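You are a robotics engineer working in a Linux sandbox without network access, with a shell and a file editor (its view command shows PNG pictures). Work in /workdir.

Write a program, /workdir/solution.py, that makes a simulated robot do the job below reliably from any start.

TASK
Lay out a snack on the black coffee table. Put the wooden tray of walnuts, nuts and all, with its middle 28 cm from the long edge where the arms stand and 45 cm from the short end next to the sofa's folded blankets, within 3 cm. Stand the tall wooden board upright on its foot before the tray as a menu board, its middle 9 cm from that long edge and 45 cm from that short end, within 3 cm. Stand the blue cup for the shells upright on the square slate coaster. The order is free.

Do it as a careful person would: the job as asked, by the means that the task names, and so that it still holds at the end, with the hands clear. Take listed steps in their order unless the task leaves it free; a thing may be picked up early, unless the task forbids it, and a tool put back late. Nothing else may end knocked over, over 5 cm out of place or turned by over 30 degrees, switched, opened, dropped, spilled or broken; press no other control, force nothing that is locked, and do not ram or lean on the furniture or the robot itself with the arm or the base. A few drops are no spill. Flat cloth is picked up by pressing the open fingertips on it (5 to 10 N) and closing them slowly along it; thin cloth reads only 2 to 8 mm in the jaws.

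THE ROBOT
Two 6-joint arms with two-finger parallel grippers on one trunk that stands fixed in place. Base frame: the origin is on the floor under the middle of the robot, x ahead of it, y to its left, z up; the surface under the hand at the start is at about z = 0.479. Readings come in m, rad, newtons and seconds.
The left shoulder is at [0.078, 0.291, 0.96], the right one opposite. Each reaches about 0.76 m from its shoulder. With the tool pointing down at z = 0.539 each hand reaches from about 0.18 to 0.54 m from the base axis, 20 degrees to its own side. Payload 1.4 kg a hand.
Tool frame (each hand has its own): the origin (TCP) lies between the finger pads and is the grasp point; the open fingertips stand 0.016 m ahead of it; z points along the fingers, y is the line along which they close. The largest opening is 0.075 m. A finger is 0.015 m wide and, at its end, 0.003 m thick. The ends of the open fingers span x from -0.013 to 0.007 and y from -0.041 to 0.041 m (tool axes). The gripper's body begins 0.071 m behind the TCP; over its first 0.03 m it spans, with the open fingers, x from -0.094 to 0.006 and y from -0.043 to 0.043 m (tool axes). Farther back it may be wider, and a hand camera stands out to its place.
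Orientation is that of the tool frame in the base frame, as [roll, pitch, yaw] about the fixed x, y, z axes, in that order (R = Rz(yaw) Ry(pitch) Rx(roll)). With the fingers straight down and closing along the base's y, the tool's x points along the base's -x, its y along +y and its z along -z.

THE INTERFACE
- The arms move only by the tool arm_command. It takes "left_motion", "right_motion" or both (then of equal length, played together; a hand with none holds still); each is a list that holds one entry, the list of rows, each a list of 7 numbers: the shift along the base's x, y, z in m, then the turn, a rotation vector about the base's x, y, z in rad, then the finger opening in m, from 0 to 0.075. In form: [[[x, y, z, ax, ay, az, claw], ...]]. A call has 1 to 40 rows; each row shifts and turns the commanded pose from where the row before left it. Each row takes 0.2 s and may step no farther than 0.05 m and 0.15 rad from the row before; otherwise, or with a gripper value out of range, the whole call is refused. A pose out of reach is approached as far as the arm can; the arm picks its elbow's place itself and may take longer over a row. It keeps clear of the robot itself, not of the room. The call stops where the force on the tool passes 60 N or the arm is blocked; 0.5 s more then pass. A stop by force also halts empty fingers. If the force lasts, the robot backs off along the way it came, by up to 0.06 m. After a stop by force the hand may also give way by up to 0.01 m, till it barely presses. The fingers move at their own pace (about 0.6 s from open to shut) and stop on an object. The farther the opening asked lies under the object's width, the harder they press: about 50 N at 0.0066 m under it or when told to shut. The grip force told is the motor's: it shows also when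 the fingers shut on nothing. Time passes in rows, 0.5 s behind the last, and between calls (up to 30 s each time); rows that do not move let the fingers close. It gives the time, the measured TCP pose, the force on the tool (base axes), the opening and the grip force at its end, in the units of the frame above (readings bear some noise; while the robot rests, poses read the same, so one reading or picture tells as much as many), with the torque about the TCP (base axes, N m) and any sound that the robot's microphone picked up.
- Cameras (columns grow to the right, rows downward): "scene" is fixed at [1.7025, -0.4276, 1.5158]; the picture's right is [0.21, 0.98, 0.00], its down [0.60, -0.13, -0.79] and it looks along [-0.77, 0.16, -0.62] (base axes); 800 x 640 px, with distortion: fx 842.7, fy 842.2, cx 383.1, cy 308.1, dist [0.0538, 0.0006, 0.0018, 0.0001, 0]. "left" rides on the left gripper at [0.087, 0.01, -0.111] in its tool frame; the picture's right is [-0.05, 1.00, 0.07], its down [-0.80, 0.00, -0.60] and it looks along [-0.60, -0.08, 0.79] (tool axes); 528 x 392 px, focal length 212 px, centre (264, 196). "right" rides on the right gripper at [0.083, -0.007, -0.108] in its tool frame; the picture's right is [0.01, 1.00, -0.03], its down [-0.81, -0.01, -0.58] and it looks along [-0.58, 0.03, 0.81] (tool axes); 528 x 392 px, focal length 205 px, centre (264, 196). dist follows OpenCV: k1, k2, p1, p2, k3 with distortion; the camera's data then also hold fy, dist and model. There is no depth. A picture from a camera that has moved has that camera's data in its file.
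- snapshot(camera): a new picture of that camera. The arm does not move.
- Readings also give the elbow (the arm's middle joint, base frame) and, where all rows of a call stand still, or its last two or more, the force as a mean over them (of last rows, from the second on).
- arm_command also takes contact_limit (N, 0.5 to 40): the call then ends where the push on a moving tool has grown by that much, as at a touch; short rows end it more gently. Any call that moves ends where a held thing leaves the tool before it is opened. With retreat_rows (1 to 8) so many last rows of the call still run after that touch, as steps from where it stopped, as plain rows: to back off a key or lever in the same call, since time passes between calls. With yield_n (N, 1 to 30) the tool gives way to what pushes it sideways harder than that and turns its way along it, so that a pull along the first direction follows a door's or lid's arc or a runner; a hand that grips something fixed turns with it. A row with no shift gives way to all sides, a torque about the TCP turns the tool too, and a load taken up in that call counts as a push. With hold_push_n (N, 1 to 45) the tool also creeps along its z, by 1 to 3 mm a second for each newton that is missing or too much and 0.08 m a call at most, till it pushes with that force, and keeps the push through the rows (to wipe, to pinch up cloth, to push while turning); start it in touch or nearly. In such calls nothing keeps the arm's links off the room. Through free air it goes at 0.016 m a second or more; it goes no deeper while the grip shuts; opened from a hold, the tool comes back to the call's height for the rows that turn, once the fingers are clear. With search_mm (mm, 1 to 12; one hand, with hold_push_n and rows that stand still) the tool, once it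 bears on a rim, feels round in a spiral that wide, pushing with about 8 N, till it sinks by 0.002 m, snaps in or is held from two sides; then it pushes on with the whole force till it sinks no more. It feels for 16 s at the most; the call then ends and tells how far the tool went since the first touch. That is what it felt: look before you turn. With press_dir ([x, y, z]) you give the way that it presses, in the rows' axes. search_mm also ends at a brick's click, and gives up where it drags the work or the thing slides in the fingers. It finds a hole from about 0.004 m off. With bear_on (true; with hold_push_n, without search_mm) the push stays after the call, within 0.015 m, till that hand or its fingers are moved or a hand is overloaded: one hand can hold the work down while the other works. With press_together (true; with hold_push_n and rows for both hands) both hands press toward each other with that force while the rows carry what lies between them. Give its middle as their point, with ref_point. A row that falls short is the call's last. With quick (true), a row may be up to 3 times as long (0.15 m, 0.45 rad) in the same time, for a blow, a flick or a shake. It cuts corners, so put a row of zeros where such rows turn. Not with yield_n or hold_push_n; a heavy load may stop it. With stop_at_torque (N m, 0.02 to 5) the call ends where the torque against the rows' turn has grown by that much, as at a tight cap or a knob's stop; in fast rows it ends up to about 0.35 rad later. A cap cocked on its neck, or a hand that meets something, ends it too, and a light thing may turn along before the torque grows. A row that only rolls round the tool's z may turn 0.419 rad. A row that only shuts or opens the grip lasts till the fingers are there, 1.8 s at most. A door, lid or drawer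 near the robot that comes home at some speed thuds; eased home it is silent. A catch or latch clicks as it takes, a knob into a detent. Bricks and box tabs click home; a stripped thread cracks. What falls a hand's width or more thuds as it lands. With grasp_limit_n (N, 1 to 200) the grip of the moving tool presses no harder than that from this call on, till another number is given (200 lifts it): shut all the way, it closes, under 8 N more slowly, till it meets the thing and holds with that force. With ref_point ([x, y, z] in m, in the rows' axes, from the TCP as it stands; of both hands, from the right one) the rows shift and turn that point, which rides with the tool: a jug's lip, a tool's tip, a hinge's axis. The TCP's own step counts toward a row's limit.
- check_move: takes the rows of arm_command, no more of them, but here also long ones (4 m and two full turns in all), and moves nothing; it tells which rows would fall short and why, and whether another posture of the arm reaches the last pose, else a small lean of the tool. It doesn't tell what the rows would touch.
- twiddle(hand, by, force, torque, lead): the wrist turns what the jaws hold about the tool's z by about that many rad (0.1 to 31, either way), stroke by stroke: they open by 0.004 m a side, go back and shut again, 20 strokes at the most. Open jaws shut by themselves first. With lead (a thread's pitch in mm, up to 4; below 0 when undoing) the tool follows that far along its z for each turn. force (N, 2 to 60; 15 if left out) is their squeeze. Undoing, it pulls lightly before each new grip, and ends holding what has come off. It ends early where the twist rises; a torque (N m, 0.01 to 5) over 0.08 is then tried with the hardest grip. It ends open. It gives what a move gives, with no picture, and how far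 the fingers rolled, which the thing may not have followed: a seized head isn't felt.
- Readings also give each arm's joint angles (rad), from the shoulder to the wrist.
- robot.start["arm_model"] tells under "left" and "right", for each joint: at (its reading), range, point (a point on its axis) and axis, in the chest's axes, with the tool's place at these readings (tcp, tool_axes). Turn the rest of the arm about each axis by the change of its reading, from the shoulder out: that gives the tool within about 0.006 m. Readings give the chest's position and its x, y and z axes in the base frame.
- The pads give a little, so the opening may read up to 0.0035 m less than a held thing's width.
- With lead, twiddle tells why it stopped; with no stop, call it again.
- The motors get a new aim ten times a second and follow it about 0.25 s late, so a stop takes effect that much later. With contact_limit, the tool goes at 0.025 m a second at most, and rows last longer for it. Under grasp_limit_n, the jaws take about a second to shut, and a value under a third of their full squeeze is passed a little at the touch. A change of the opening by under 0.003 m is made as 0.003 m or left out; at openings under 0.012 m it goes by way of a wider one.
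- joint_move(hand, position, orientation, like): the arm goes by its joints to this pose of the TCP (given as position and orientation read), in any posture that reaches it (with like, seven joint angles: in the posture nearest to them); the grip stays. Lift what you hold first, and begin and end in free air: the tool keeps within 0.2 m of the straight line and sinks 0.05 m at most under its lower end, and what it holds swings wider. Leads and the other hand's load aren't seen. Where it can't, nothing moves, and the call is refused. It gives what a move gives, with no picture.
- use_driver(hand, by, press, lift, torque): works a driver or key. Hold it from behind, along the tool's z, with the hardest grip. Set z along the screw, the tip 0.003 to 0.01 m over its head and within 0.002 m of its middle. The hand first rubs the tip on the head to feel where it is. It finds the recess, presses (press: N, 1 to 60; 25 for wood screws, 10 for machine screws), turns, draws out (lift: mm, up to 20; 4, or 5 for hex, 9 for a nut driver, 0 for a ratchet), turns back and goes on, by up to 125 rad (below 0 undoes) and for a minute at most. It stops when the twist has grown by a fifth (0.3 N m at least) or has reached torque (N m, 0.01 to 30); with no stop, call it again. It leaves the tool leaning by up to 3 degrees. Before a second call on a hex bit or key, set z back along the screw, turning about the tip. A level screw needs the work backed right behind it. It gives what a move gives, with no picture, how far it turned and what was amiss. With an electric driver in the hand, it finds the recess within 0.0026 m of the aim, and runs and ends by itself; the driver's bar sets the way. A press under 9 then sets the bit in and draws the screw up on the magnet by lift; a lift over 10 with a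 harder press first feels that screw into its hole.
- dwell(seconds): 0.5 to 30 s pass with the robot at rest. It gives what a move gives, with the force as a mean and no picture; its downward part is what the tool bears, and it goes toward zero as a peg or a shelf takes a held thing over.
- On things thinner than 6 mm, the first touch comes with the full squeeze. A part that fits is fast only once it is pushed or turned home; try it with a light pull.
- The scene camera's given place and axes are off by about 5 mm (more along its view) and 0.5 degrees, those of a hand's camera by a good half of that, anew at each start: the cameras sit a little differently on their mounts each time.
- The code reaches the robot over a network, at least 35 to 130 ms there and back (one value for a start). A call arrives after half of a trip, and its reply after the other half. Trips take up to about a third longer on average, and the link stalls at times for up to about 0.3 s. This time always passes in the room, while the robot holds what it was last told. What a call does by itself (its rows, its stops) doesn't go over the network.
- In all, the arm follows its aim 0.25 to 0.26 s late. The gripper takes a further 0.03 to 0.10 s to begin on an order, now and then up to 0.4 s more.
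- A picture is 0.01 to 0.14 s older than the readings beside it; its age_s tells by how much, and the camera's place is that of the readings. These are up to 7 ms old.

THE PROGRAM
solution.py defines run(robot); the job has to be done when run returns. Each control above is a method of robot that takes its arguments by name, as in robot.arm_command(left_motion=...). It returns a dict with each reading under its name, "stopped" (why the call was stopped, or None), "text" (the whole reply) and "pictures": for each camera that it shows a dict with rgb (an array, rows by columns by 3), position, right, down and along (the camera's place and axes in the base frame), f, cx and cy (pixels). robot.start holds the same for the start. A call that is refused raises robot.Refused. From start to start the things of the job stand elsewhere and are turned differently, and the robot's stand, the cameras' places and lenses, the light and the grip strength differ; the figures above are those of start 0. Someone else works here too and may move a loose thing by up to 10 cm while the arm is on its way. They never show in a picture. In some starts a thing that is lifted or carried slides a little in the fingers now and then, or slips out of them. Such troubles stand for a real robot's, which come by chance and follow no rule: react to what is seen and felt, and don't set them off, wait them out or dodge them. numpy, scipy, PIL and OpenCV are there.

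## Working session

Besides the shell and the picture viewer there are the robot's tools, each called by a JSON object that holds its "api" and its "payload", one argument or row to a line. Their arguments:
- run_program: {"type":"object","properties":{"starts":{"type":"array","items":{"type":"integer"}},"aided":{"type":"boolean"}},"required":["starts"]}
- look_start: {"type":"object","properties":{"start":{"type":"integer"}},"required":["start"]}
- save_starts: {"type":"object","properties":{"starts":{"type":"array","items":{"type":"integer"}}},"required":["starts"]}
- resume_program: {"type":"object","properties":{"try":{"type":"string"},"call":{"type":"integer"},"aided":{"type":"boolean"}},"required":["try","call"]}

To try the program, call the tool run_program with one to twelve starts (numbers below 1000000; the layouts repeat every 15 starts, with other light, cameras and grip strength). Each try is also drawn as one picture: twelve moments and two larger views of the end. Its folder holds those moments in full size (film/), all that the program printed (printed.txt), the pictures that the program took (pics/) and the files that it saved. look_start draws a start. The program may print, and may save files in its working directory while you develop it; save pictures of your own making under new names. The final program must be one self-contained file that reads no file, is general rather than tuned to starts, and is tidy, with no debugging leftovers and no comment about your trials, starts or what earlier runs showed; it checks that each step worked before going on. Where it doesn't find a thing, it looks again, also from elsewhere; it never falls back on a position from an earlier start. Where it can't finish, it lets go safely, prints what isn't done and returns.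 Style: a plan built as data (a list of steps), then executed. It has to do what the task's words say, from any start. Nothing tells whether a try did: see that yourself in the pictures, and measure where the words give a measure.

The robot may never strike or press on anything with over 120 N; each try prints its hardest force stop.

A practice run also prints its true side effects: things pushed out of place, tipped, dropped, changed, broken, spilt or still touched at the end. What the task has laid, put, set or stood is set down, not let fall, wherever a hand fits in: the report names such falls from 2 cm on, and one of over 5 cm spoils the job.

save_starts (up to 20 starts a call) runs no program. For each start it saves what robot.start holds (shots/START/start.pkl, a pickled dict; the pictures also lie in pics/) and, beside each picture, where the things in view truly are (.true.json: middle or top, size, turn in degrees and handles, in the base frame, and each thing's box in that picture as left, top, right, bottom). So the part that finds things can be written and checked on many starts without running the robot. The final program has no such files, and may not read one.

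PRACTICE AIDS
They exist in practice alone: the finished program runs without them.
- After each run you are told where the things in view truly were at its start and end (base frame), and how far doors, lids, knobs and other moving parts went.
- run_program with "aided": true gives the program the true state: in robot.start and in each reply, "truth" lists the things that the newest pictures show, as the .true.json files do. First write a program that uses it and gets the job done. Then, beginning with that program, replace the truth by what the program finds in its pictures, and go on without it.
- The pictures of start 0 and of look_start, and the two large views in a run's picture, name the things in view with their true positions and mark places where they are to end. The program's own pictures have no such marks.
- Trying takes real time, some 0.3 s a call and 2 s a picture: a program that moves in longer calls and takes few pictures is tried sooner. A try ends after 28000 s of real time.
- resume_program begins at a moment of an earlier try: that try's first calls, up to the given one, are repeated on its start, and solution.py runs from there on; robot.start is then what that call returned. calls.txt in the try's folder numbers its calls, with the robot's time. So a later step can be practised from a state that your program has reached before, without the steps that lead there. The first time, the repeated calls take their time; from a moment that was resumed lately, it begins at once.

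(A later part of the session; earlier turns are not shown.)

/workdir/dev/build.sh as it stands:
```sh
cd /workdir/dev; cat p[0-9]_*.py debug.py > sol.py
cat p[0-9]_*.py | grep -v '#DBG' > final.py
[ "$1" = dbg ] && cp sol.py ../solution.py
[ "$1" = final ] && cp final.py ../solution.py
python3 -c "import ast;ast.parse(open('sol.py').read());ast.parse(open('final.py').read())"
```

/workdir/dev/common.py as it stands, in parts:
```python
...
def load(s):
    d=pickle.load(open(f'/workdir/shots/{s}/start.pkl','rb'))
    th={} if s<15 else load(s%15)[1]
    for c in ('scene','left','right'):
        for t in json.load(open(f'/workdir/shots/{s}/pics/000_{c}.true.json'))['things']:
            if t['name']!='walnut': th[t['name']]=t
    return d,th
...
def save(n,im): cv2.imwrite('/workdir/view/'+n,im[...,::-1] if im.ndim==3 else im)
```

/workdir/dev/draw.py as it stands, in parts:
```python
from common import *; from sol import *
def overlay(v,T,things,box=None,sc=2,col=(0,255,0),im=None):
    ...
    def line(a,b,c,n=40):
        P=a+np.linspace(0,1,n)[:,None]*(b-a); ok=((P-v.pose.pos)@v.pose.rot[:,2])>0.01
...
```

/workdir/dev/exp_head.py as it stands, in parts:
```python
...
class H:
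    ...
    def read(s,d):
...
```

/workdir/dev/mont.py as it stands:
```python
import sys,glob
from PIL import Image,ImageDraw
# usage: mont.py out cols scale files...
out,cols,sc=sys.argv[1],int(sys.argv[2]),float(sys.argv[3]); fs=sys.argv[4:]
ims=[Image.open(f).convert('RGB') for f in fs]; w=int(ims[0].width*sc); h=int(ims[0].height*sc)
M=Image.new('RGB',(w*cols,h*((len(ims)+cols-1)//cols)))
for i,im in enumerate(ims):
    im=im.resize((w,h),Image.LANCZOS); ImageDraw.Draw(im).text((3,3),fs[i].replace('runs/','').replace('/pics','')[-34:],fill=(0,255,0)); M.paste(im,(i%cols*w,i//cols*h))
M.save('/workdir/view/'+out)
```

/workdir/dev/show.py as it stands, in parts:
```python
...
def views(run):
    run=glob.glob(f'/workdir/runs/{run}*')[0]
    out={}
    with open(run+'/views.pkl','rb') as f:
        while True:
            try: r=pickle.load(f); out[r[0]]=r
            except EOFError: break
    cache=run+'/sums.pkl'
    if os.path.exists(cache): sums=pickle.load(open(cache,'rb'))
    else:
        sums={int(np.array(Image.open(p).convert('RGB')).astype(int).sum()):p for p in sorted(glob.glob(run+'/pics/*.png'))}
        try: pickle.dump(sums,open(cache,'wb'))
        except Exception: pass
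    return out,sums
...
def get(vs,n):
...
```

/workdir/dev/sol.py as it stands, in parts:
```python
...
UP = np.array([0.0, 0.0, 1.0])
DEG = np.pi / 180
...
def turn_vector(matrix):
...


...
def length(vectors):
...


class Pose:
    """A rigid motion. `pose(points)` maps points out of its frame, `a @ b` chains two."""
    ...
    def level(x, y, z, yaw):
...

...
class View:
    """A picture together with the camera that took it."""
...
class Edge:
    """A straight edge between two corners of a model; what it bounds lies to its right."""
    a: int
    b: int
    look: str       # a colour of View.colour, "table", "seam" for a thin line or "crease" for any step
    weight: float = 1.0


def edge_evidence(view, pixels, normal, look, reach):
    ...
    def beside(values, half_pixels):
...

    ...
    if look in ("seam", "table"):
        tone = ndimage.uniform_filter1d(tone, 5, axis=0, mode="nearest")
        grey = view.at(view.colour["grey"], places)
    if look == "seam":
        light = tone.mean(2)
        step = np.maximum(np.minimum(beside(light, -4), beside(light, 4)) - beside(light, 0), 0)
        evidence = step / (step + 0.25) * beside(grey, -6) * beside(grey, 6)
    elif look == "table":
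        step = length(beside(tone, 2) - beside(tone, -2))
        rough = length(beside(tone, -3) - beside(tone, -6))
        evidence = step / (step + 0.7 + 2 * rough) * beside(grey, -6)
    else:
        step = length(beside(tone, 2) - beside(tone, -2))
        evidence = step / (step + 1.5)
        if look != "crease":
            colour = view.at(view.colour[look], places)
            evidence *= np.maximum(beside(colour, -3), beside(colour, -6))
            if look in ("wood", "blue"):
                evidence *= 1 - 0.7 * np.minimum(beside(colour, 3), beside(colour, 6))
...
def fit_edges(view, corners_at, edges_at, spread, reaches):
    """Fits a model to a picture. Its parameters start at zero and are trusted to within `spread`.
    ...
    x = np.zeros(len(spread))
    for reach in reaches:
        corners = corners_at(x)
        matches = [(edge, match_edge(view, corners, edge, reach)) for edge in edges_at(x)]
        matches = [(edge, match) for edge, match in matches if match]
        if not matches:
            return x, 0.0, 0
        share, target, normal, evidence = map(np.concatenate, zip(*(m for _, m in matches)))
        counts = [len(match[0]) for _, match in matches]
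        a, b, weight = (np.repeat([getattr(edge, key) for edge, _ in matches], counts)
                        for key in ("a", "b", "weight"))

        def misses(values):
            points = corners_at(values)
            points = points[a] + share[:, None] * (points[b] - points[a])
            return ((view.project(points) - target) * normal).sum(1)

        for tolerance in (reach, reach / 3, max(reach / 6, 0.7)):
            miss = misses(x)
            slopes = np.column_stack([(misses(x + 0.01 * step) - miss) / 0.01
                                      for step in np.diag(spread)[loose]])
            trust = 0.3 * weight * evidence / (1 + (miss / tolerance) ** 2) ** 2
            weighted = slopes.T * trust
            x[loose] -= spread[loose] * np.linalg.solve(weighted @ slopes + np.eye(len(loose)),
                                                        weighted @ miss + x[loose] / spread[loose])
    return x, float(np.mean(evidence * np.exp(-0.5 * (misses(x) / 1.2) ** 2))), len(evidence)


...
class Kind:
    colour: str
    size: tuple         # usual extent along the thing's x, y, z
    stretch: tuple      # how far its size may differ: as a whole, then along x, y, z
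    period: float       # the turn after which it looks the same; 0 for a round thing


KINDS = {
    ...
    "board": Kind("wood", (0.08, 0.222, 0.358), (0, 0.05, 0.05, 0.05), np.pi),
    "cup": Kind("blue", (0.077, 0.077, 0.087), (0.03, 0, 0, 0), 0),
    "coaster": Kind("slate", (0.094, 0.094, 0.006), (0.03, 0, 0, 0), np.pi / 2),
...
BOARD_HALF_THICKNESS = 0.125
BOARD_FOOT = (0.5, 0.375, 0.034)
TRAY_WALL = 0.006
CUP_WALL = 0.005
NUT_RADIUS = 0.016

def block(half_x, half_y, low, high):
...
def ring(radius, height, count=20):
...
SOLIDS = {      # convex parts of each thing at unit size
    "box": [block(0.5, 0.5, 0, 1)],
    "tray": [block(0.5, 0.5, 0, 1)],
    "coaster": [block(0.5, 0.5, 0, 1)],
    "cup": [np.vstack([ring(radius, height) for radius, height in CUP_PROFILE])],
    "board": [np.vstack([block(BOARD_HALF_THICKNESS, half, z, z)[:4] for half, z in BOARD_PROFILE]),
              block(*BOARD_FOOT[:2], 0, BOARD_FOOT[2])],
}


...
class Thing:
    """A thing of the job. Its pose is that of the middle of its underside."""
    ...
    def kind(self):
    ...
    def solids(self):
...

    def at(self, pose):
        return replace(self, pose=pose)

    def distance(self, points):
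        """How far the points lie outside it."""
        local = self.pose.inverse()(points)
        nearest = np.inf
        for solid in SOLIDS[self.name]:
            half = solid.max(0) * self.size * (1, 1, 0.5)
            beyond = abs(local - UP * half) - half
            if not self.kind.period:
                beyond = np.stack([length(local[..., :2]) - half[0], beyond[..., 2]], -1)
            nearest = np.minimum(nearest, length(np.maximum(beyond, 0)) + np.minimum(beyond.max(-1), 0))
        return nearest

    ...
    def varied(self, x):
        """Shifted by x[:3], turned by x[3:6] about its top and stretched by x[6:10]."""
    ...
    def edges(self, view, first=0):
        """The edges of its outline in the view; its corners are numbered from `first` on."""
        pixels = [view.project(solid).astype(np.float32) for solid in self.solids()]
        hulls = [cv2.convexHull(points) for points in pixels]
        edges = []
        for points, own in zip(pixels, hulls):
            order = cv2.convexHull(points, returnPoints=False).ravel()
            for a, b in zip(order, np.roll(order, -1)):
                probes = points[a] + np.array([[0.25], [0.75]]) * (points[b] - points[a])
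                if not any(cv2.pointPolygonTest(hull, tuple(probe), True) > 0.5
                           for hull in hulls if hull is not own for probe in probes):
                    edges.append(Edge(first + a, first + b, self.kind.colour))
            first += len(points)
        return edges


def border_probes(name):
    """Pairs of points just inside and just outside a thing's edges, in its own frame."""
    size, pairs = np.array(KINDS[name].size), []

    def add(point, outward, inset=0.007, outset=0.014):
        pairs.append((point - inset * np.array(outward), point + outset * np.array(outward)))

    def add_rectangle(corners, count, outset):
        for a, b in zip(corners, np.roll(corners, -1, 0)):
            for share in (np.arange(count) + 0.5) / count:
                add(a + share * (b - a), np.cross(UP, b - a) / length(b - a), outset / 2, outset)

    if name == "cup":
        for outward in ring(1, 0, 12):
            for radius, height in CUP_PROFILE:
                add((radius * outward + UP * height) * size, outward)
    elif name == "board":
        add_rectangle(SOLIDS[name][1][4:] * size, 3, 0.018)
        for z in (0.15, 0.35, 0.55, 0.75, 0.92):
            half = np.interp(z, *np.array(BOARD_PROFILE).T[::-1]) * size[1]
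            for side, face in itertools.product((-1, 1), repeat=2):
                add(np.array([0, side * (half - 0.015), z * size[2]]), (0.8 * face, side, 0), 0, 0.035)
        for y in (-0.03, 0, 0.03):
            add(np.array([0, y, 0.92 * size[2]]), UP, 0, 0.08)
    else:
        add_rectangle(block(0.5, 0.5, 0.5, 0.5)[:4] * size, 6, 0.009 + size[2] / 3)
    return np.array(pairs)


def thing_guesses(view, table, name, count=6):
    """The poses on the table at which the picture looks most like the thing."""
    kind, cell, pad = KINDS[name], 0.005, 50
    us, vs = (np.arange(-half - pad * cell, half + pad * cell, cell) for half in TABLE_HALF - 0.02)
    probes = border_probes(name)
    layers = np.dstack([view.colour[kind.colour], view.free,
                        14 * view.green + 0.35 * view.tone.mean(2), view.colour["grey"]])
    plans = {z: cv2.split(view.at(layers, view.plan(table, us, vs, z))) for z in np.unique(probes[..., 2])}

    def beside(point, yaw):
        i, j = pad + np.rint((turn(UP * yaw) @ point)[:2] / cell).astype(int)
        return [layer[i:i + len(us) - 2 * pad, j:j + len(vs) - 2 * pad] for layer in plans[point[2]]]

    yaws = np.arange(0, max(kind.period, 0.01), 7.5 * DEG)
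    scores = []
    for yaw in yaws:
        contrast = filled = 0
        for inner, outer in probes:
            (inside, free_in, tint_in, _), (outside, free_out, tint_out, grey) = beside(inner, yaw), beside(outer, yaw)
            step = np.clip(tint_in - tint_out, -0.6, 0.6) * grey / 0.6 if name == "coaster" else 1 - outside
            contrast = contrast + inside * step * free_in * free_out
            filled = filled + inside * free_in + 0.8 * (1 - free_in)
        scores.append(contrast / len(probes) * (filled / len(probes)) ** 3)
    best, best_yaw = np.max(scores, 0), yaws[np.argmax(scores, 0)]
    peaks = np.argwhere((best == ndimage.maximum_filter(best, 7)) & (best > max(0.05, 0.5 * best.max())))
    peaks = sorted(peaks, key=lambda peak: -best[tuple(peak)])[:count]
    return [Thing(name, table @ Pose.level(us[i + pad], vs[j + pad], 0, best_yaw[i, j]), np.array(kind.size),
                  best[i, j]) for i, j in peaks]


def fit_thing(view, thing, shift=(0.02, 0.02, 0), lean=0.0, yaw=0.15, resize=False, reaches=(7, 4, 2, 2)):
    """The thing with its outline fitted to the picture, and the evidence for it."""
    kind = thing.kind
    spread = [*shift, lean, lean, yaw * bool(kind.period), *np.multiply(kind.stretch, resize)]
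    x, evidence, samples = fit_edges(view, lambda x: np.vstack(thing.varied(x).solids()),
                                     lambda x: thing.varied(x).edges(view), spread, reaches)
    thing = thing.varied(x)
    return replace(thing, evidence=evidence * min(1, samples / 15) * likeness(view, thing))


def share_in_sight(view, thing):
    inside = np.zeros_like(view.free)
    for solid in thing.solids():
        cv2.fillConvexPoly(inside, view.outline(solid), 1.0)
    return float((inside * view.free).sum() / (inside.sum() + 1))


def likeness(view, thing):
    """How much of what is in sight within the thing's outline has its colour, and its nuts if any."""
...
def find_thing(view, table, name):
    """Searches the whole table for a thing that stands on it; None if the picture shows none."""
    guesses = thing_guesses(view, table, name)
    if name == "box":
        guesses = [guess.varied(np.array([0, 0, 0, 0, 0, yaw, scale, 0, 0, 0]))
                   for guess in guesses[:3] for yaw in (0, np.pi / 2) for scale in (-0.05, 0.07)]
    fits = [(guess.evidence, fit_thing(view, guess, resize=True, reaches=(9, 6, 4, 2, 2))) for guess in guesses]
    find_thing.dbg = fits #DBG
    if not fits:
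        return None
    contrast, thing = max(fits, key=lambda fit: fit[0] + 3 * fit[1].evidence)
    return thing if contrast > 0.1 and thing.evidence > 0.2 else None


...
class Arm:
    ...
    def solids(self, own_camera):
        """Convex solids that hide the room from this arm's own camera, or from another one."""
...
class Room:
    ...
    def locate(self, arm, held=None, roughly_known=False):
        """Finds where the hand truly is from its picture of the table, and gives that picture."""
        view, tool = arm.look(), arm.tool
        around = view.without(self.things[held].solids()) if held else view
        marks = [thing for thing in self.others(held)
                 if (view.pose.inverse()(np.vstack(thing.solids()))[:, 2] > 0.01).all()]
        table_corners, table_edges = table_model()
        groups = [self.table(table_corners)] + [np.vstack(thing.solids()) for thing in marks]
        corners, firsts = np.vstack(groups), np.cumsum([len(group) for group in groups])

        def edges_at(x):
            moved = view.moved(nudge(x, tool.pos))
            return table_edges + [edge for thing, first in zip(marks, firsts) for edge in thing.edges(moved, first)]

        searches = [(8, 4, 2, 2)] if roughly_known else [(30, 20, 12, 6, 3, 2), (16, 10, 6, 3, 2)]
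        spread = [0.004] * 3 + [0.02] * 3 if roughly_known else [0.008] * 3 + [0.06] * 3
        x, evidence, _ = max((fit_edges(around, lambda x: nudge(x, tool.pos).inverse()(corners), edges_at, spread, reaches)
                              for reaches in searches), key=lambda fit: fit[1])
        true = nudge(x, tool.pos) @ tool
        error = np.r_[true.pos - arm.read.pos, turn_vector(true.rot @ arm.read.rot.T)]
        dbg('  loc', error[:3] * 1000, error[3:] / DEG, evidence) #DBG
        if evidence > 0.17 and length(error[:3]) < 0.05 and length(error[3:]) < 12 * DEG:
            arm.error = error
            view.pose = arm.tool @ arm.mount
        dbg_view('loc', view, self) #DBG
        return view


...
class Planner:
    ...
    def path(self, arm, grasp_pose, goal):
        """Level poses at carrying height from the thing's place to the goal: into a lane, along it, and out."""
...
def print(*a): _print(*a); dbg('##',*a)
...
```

```bash
cd /workdir && cat > solution.py <<'E'
import numpy as np
def run(robot):
    def go(rows,tag):
        r=robot.arm_command(right_motion=[[list(x)+[0.02] for x in rows]])
        print(tag,r['clock'],r['stopped'],r['right_position'],r['right_orientation'],[k for k in r if not k.startswith(('left','right','chest'))])
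        print('   ',[l for l in r['text'].split('\n') if not l.startswith(('left_','right_','chest','clock'))])
    go([(0,-0.02,0,0,0,0)]*5,'a')
    c=robot.check_move(right_motion=[[[0.02,0,0,0,0,0,0.02]]*20]); print(c['text'],list(c))
    go([(0.02,0,0,0,0,0)]*20,'out')
    go([(0,0,0,0,0,0)]*2,'still')
    go([(-0.02,0,0,0,0,0)]*5,'back')
    go([(0.005,0,0,0,0,0)]*21,'slightly out')
    go([(0.002,0,0,0,0,0)]*4,'slightly out')
    go([(0.002,0,0,0,0,0)]*4,'slightly out')
    go([(0.002,0,0,0,0,0)]*10,'slightly out')
    go([(-0.02,0,0,0,0,0)]*5,'back')
    go([(0.02,0,0,0,0,0)]*8+[(-0.02,0,0,0,0,0)]*8,'out and back')
E
```

```text
(no output)
```

{"api": "run_program", "payload": {
  "starts": [10],
  "aided": true
}}

```text
start 10: the program ran to its end; ended at 18 s after 11 calls; force stops 0; side effects: none; picture: runs/010_start10/film.png
truly, at the start (base frame, m): nut tray middle [0.552, -0.138, 0.485], turned -88.0 degrees; coffee table top top [0.598, -0.041, 0.47], turned -88.0 degrees; bread board on its foot middle [0.351, 0.417, 0.656], turned 2.0 degrees; stoneware cup middle [0.316, -0.246, 0.514], turned 24.0 degrees; slate coaster middle [0.334, -0.095, 0.473], turned -141.0 degrees; walnut middle [0.507, -0.117, 0.492], turned -48.0 degrees; walnut middle [0.506, -0.073, 0.492], turned -88.0 degrees; walnut middle [0.509, -0.162, 0.492], turned -8.0 degrees; walnut middle [0.511, -0.206, 0.492], turned 32.0 degrees; walnut middle [0.551, -0.116, 0.492], turned 112.0 degrees; walnut middle [0.55, -0.071, 0.492], turned 72.0 degrees; walnut middle [0.554, -0.16, 0.492], turned 152.0 degrees; watch middle [0.649, -0.036, 0.565], turned -88.0 degrees; walnut middle [0.555, -0.203, 0.492], turned -168.0 degrees; walnut middle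 [0.595, -0.114, 0.492], turned -88.0 degrees; keepsake box hasp middle [0.635, -0.027, 0.534], turned to -0.0 degrees (shut 0.0, open 100.0)
truly, at the end (base frame, m): nut tray middle [0.552, -0.138, 0.485], turned -88.0 degrees; coffee table top top [0.598, -0.041, 0.47], turned -88.0 degrees; bread board on its foot middle [0.351, 0.417, 0.656], turned 2.0 degrees; stoneware cup middle [0.316, -0.246, 0.514], turned 24.0 degrees; slate coaster middle [0.334, -0.095, 0.473], turned -141.0 degrees; key fob middle [0.677, -0.188, 0.564], turned -88.0 degrees; jar lid middle [0.705, -0.122, 0.568], turned -88.0 degrees; watch middle [0.649, -0.036, 0.565], turned -88.0 degrees; walnut middle [0.555, -0.203, 0.492], turned -168.0 degrees; walnut middle [0.511, -0.206, 0.492], turned 32.0 degrees; walnut middle [0.598, -0.202, 0.492], turned -8.0 degrees; walnut middle [0.554, -0.16, 0.492], turned 152.0 degrees; walnut middle [0.509, -0.162, 0.492], turned -8.0 degrees; walnut middle [0.597, -0.158, 0.492], turned -48.0 degrees; walnut middle [0.551, -0.116, 0.492], turned 112.0 degrees; walnut middle [0.507, -0.117, 0.492], turned -48.0 degrees
truly, parts that move: keepsake box hasp turns from 0 (shut) to 100 (open) degrees: -0 at the start, -0 to -0 on the way, -0 at the end
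pictures']
    ['right hand out of reach, approached as far as the arm can: row 9 (row 9: joint 4 at its end (1 is at the shoulder); short by 0.021 m and 0.0 rad)', "right joints allow a turn about the tool's z of: [1.92, -2.269]"]
still 5.0 None [0.5407, -0.2126, 0.829] [3.138, 0.033, 3.138] ['stopped', 'text', 'clock', 'truth', 'pictures']
    ["right joints allow a turn about the tool's z of: [1.92, -2.269]"]
back 6.5 None [0.4351, -0.217, 0.8137] [-3.14, -0.011, -3.138] ['stopped', 'text', 'clock', 'truth', 'pictures']
    ["right joints allow a turn about the tool's z of: [1.92, -2.269]"]
slightly out 11.3 None [0.5366, -0.2133, 0.8205] [-3.14, 0.009, 3.14] ['stopped', 'text', 'clock', 'truth', 'pictures']
    ["right hand out of reach, approached as far as the arm can: row 21 (row 21: the arm can't take that pose from this posture; short by 0.005 m and 0.0 rad)", "right joints allow a turn about the tool's z of: [1.92, -2.269]"]
slightly out 12.8 None [0.5363, -0.2156, 0.8204] [3.14, 0.004, -3.138] ['stopped', 'text', 'clock', 'truth', 'pictures']
    ['right hand out of reach, approached as far as the arm can: row 4 (row 4: joint 4 at its end (1 is at the shoulder); short by 0.003 m and 0.0 rad)', "right joints allow a turn about the tool's z of: [0.0, -0.524]"]
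slightly out 13.7 None [0.5394, -0.215, 0.8235] [3.138, 0.021, -3.138] ['stopped', 'text', 'clock', 'truth', 'pictures']
    ['right hand out of reach, approached as far as the arm can: row 2 (row 2: joint 4 at its end (1 is at the shoulder); short by 0.004 m and 0.0 rad)', "right joints allow a turn about the tool's z of: [1.92, -2.269]"]
slightly out 14.7 None [0.54, -0.2149, 0.8212] [3.138, 0.021, -3.138] ['stopped', 'text', 'clock', 'truth', 'pictures']
    ['right hand out of reach, approached as far as the arm can: row 2 (row 2: joint 4 at its end (1 is at the shoulder); short by 0.003 m and 0.0 rad)', "right joints allow a turn about the tool's z of: [0.0, -0.524]"]
back 16.2 None [0.4384, -0.2176, 0.8125] [-3.142, 0.0, -3.133] ['stopped', 'text', 'clock', 'truth', 'pictures']
    ["right joints allow a turn about the tool's z of: [1.92, -2.269]"]
out and back 18.0 None [0.5442, -0.2143, 0.8277] [3.136, 0.043, -3.138] ['stopped', 'text', 'clock', 'truth', 'pictures']
    ['right hand out of reach, approached as far as the arm can: row 6 (row 6: joint 4 at its end (1 is at the shoulder); short by 0.018 m and 0.0 rad)', "right joints allow a turn about the tool's z of: [1.92, -2.269]"]
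```

```bash
cd /workdir
cd dev; python3 show.py 008_start5 42 45 && cp ../view/show.png ../view/a.png;  python3 show.py 008_start10 39 41 && cp ../view/show.png ../view/b.png; cd ..; python3 dev/mont.py c.png 1 1 view/a.png view/b.png
```

```text
(no output)
```

View /workdir/view/c.png

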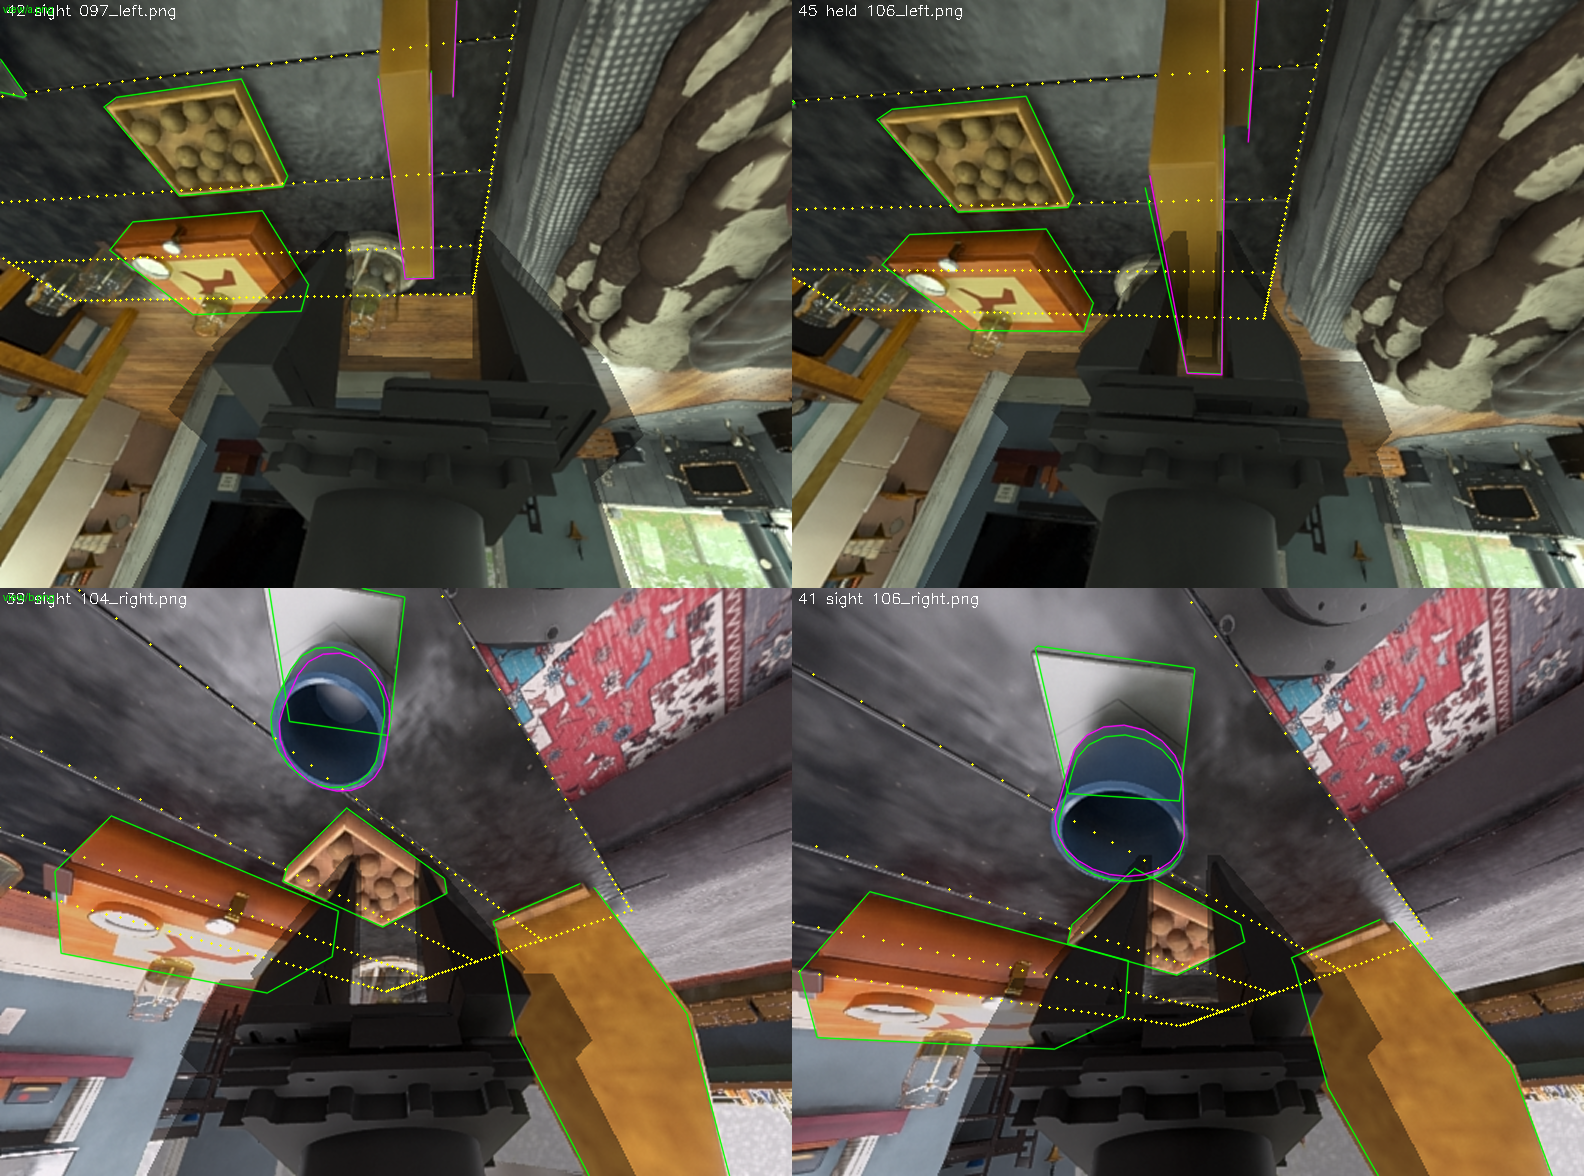

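```bash
cd /workdir/dev && cat > z2.py <<'E'
from show import *
ims=[]
for run in ('007','008_start1/','008_start5','008_start10','008_start13'):
    vs=views(run.rstrip('/') if not run.endswith('/') else '008_start[1]') if not run.endswith('/') else None
    if vs is None: continue
    ns=[n for n,r in vs[0].items() if r[7] and r[7][0]=='cup'][:4]
    row=[]
    for n in ns:
        v,T,things,thing,tag,p=get(vs,n)
        v.rgb=np.clip(255*(v.rgb/255.)**.7,0,255).astype(np.uint8); v.free[:]=1
        row.append(overlay(v,None,[thing],box=(thing.pose(UP*0.07),(440,440)),sc=3.2))
    ims.append(np.hstack(row))
save('z.png',np.vstack(ims))
E
sed -i "s#run=glob.glob(f'/workdir/runs/{run}\*')\[0\]#run=sorted(glob.glob(f'/workdir/runs/{run}*'))[0]#" show.py; python3 z2.py; cd ..; python3 - <<'E'
import sys; sys.path.insert(0,'dev')
from common import *
for s in range(15):
    th=load(s)[1]; print(s,th['stoneware cup']['size'],th['bread board on its foot']['size'],th['slate coaster']['size'])
E
```

```text
0 [0.08, 0.069, 0.09] [0.237, 0.075, 0.346] [0.098, 0.098, 0.006]
1 [0.077, 0.067, 0.087] [0.217, 0.086, 0.343] [0.095, 0.095, 0.006]
2 [0.077, 0.066, 0.086] [0.223, 0.079, 0.361] [0.094, 0.094, 0.006]
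3 [0.076, 0.065, 0.085] [0.233, 0.079, 0.345] [0.093, 0.093, 0.006]
4 [0.074, 0.064, 0.084] [0.21, 0.077, 0.359] [0.091, 0.091, 0.006]
5 [0.074, 0.064, 0.084] [0.224, 0.081, 0.34] [0.091, 0.091, 0.006]
6 [0.076, 0.066, 0.086] [0.213, 0.077, 0.344] [0.094, 0.094, 0.006]
7 [0.079, 0.069, 0.089] [0.216, 0.084, 0.381] [0.097, 0.097, 0.006]
8 [0.077, 0.067, 0.087] [0.225, 0.083, 0.354] [0.094, 0.094, 0.006]
9 [0.077, 0.066, 0.086] [0.228, 0.077, 0.353] [0.094, 0.094, 0.006]
10 [0.077, 0.067, 0.087] [0.236, 0.084, 0.372] [0.094, 0.094, 0.006]
11 [0.079, 0.068, 0.089] [0.23, 0.078, 0.346] [0.096, 0.096, 0.006]
12 [0.077, 0.066, 0.086] [0.216, 0.077, 0.367] [0.094, 0.094, 0.006]
13 [0.078, 0.068, 0.088] [0.217, 0.076, 0.359] [0.096, 0.096, 0.006]
14 [0.076, 0.065, 0.085] [0.207, 0.085, 0.381] [0.093, 0.093, 0.006]
```

View /workdir/view/z.png

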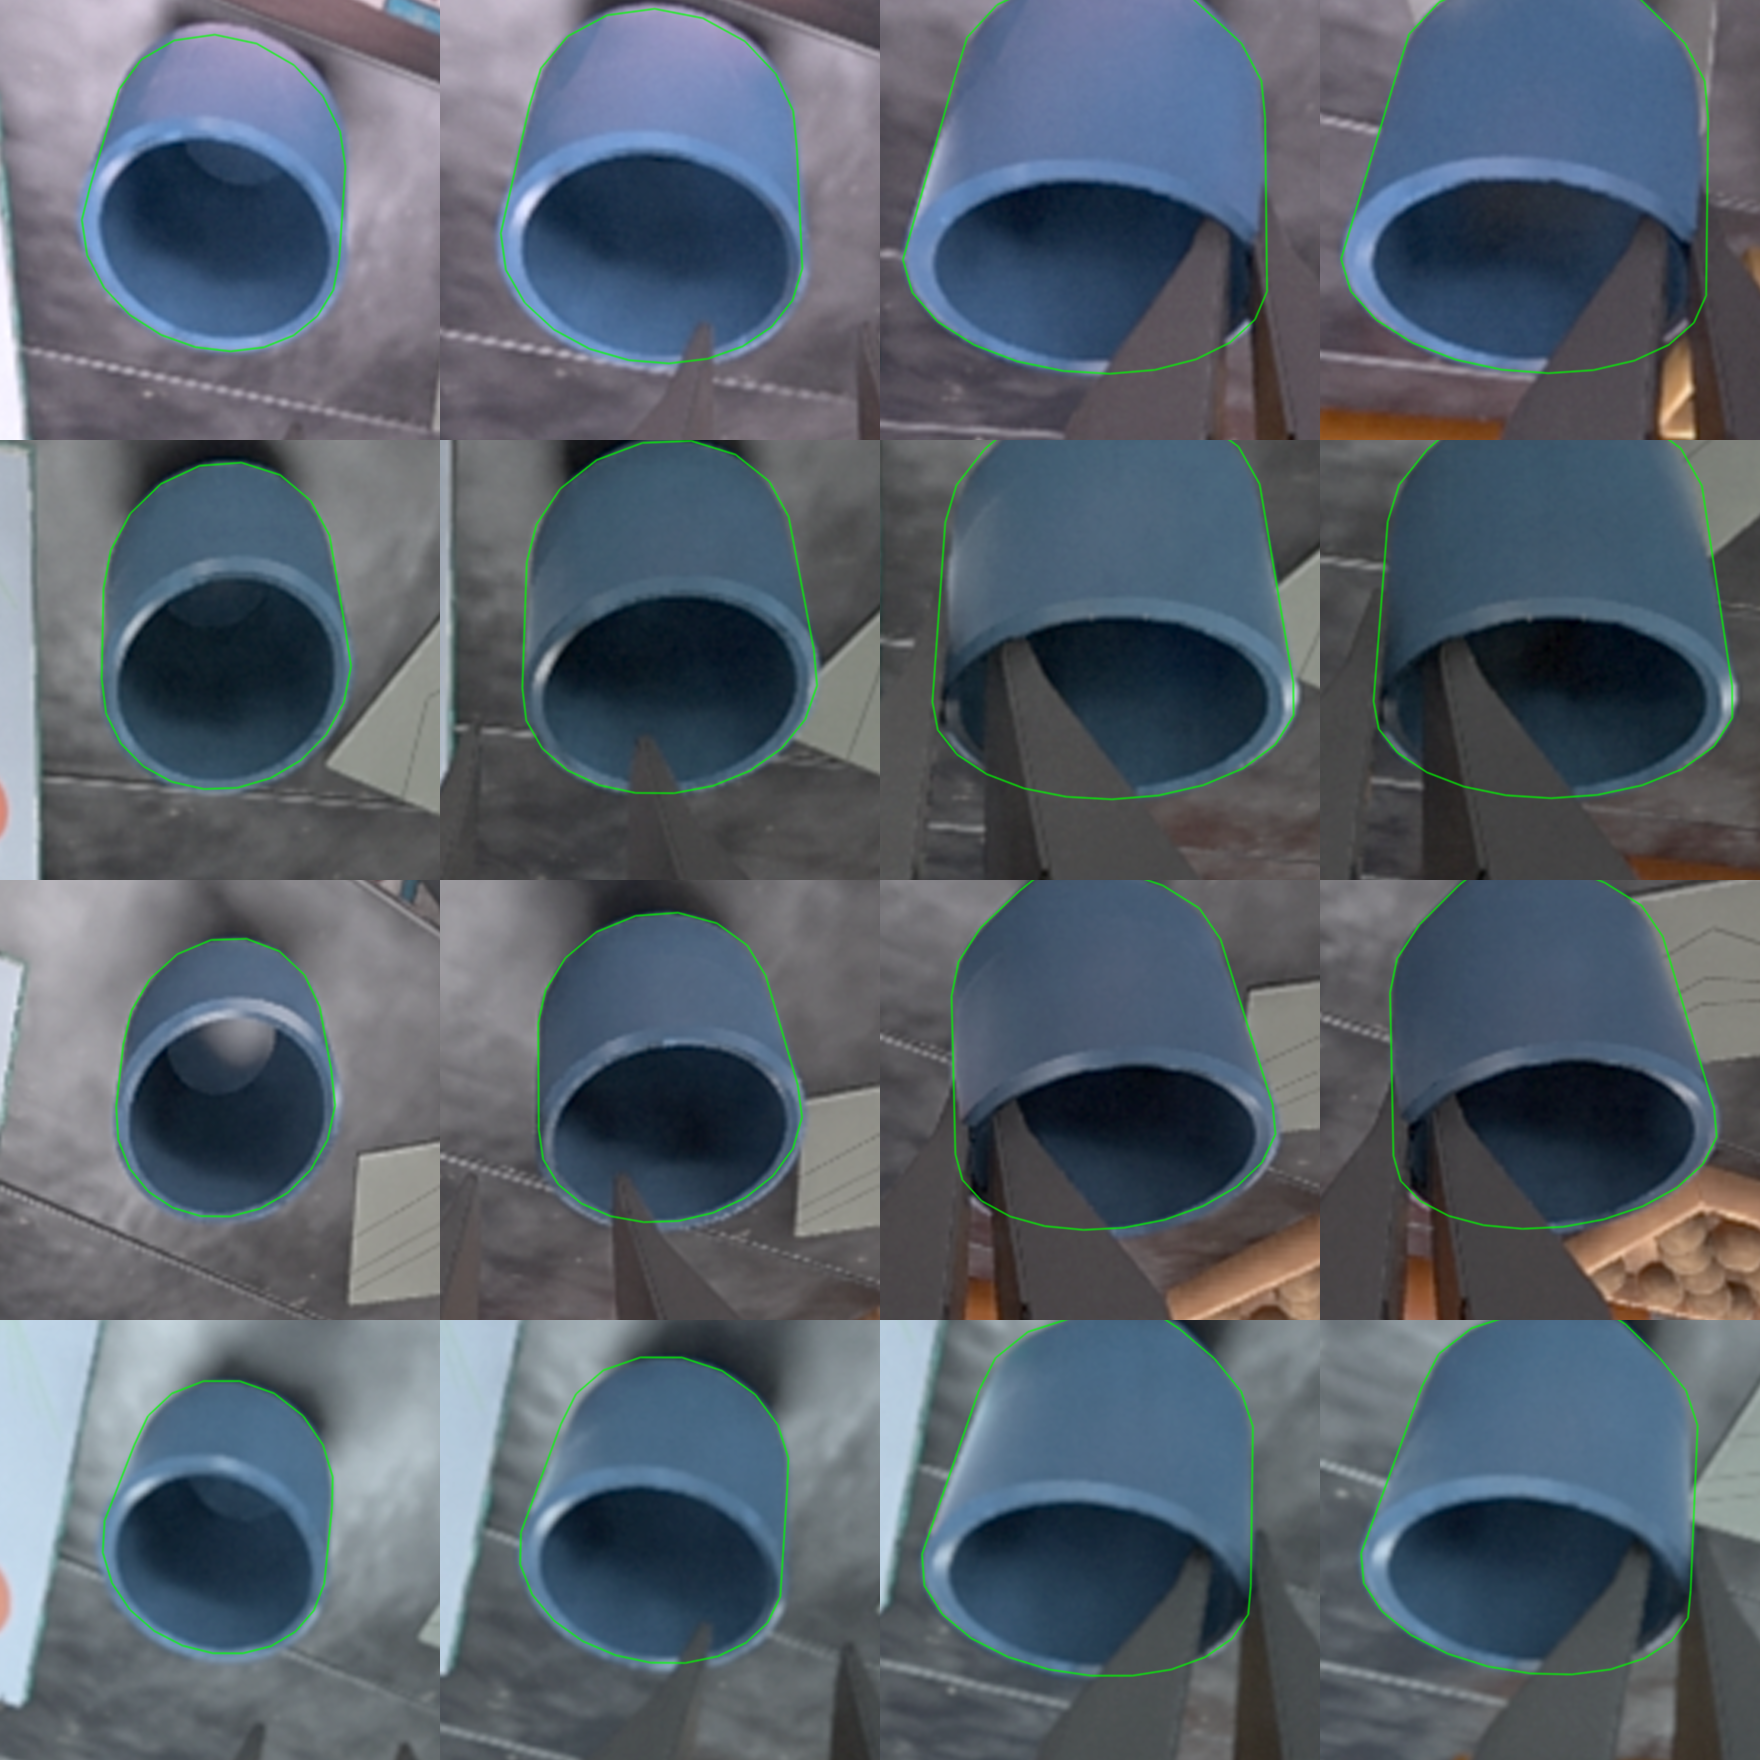

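```bash
cd /workdir/dev && cp -r . ../dev_bak1 2>/dev/null; python3 - <<'E'
s=open('p3_things.py').read()
s=s.replace('''    period: float       # the turn after which it looks the same; 0 for a round thing
''','''    period: float       # the turn after which it looks the same
    oval: bool = False
''')
s=s.replace('''Kind("blue", (0.077, 0.077, 0.087), (0.03, 0, 0, 0), 0)''','''Kind("blue", (0.077, 0.067, 0.087), (0.03, 0, 0, 0), np.pi, oval=True)''')
s=s.replace('''CUP_WALL = 0.005
''','''CUP_MOUTH = 0.43                                            # inner radius of the rim, as a share
''')
s=s.replace('''              block(*BOARD_FOOT[:2], 0, BOARD_FOOT[2])],
}
''','''              *(block(0.25 - BOARD_HALF_THICKNESS / 2, BOARD_FOOT[0], 0, BOARD_FOOT[1])
                + (side * (0.25 + BOARD_HALF_THICKNESS / 2), 0, 0) for side in (-1, 1))],
}
RIMS = {        # the look and the corners of an edge that shows on a thing's top, within its outline
    "cup": ("hollow", ring(CUP_MOUTH, 1)[::-1]),
    "board": ("crease", SOLIDS["board"][0][-4:]),
}
''')
s=s.replace("BOARD_FOOT = (0.5, 0.375, 0.034)","BOARD_FOOT = (0.375, 0.034)                                 # half length and height")
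s=s.replace('''            half = solid.max(0) * self.size * (1, 1, 0.5)
            beyond = abs(local - UP * half) - half
            if not self.kind.period:''','''            half = np.ptp(solid, axis=0) / 2 * self.size
            beyond = abs(local - solid.min(0) * self.size - half) - half
            if self.kind.oval:''')
s=s.replace('''        if not self.kind.period:
            return ring(self.size[0] / 2, 0, 12)
        rectangles = [block(*(solid.max(0) * self.size)[:2], 0, 0)[:4] for solid in SOLIDS[self.name]]''','''        if self.kind.oval:
            return ring(0.5, 0, 12) * self.size
        rectangles = [block(*(abs(solid).max(0) * self.size)[:2], 0, 0)[:4] for solid in SOLIDS[self.name][:2]]''')
s=s.replace('''    def at(self, pose):''','''    def corners(self):
        rim = RIMS[self.name][1] if self.name in RIMS else np.empty((0, 3))
        return np.vstack([*self.solids(), self.pose(rim * self.size)])

    def at(self, pose):''')
s=s.replace('''        """The edges of its outline in the view; its corners''','''        """The edges of its outline and rim in the view; its corners''')
s=s.replace('''            first += len(points)
        return edges''','''            first += len(points)
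        look, rim = RIMS.get(self.name, (None, ()))
        return edges + [Edge(first + k, first + (k + 1) % len(rim), look) for k in range(len(rim))]''')
s=s.replace("add_rectangle(SOLIDS[name][1][4:] * size, 3, 0.018)","add_rectangle(block(0.5, BOARD_FOOT[0], 0, BOARD_FOOT[1])[4:] * size, 3, 0.018)")
s=s.replace("yaws = np.arange(0, max(kind.period, 0.01), 7.5 * DEG)","yaws = np.array([np.pi / 4]) if kind.oval else np.arange(0, kind.period, 7.5 * DEG)")
s=s.replace('''    kind = thing.kind
    spread = [*shift, lean, lean, yaw * bool(kind.period), *np.multiply(kind.stretch, resize)]
    x, evidence, samples = fit_edges(view, lambda x: np.vstack(thing.varied(x).solids()),''','''    spread = [*shift, lean, lean, yaw, *np.multiply(thing.kind.stretch, resize)]
    x, evidence, samples = fit_edges(view, lambda x: thing.varied(x).corners(),''')
s=s.replace('''def share_in_sight''','''def fit_any_turn(view, thing, **options):
    """Like fit_thing, but an oval thing, whose turn hardly shows at first, is tried every way round."""
    if not thing.kind.oval:
        return fit_thing(view, thing, **options)
    return max((fit_thing(view, thing.at(thing.pose @ Pose.level(0, 0, 0, yaw * DEG)), yaw=0.5, **options)
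                for yaw in (0, -60, 60)), key=lambda fit: fit.evidence)


def share_in_sight''')
s=s.replace("fits = [(guess.evidence, fit_thing(view, guess, resize=True","fits = [(guess.evidence, fit_any_turn(view, guess, resize=True")
open('p3_things.py','w').write(s)

s=open('p2_view.py').read()
s=s.replace('''    look: str       # a colour of View.colour, "table", "seam" for a thin line or "crease" for any step
    weight: float = 1.0
''','''    look: str       # a colour, "table", "seam" (a thin line), "hollow" (darker within) or "crease" (any step)
''')
s=s.replace('''    else:
        step = length(beside(tone, 2) - beside(tone, -2))
        evidence = step / (step + 1.5)''','''    elif look == "hollow":
        step = np.maximum((beside(tone, 2) - beside(tone, -2)).mean(2), 0)
        evidence = step / (step + 0.6) * (0.4 + 0.6 * beside(view.at(view.colour["blue"], places), 2))
    else:
        step = length(beside(tone, 2) - beside(tone, -2))
        evidence = step / (step + 1.5)''')
s=s.replace('''        counts = [len(match[0]) for _, match in matches]
        a, b, weight = (np.repeat([getattr(edge, key) for edge, _ in matches], counts)
                        for key in ("a", "b", "weight"))
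''','''        a, b = np.repeat([(edge.a, edge.b) for edge, _ in matches], [len(m[0]) for _, m in matches], axis=0).T
''').replace("0.3 * weight * evidence","0.3 * evidence")
open('p2_view.py','w').write(s)
s=open('p5_room.py').read()
s=s.replace("np.vstack(thing.solids())","thing.corners()")
open('p5_room.py','w').write(s)
E
sh build.sh; cat > z3.py <<'E'
from show import *
import sol
data=[]
for run,s in (('007',0),('008_start1',1),('008_start5',5),('008_start10',10),('008_start13',13)):
    vs=views(run); th=load(s)[1]['stoneware cup']
    ns=[n for n,r in vs[0].items() if r[7] and r[7][0]=='cup'][:3]
    for n in ns:
        v,T,things,thing,tag,p=get(vs,n)
        thing=Thing('cup',Pose.level(*thing.pose.pos,th['yaw']*DEG),np.array(th['size'])[2]*np.array([.889,.769,1]))
        data.append((v,thing,tag))
def setp(P):
    prof=((P[0],0),(P[1],P[2]),(P[3],P[4]),(P[5],P[7]))
    SOLIDS['cup']=[np.vstack([ring(r,h) for r,h in prof])]; RIMS['cup']=('hollow',ring(P[6],1)[::-1])
P=np.array([.31,.44,.15,.5,.4,.485,.43,.99])
setp(P)
fits=[fit_thing(v,t,shift=(.01,.01,.004),lean=0.02,yaw=.05,reaches=(12,6,3,2,2)) for v,t,tag in data]
for it in range(3):
    for k in (6,5,7,3,4,1,0):
        sc=[]
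        ds=np.array([-2,-1,0,1,2])*(.04 if k in(2,4) else .006)
        for d in ds:
            Q=P.copy(); Q[k]+=d; setp(Q)
            sc.append(np.mean([fit_thing(v,t,shift=(.003,.003,.0005),lean=0.01,yaw=.05,reaches=(2,)).evidence for (v,_,_),t in zip(data,fits)]))
        P[k]+=ds[np.argmax(sc)]
    setp(P); print(P*1000,max(sc))
    fits=[fit_thing(v,t,shift=(.01,.01,.002),lean=0.02,yaw=.1,reaches=(12,6,3,2,2)) for v,t,tag in data]
ims=[]
for (v,t,tag),f in zip(data,fits):
    print(tag,(f.pose.pos-t.pose.pos)*1000,turn_vector(f.pose.rot@t.pose.rot.T)/DEG,round(f.evidence,2),round(likeness(v,f),2))
    v.rgb=np.clip(255*(v.rgb/255.)**.7,0,255).astype(np.uint8); v.free[:]=1
    ims.append(overlay(v,None,[f],box=(f.pose(UP*0.06),(380,500)),sc=3))
save('z.png',np.vstack([np.hstack(ims[i::3]) for i in range(3)]))
E
time python3 z3.py
```

```text
[322. 428. 150. 506. 360. 491. 430. 990.] 0.403944370033716
[ 328.  416.  150.  506.  360.  491.  430. 1002.] 0.4047058511525041
[ 328.  410.  150.  506.  360.  491.  430. 1002.] 0.41018251317513615
sight [-1.8  1.3  0. ] [-0.  -0.1 -1.2] 0.38 0.9Traceback (most recent call last):
  File "/workdir/dev/z3.py", line 31, in <module>
    ims.append(overlay(v,None,[f],box=(f.pose(UP*0.06),(380,500)),sc=3))
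               ~~~~~~~^^^^^^^^^^^^^^^^^^^^^^^^^^^^^^^^^^^^^^^^^^^^^^^^^
  File "/workdir/dev/draw.py", line 17, in overlay
    for e in t.edges(v): line(C[e.a],C[e.b],col,2)
                              ~^^^^^
IndexError: index 80 is out of bounds for axis 0 with size 80

real	0m18.437s
user	0m18.046s
sys	0m0.297s
```

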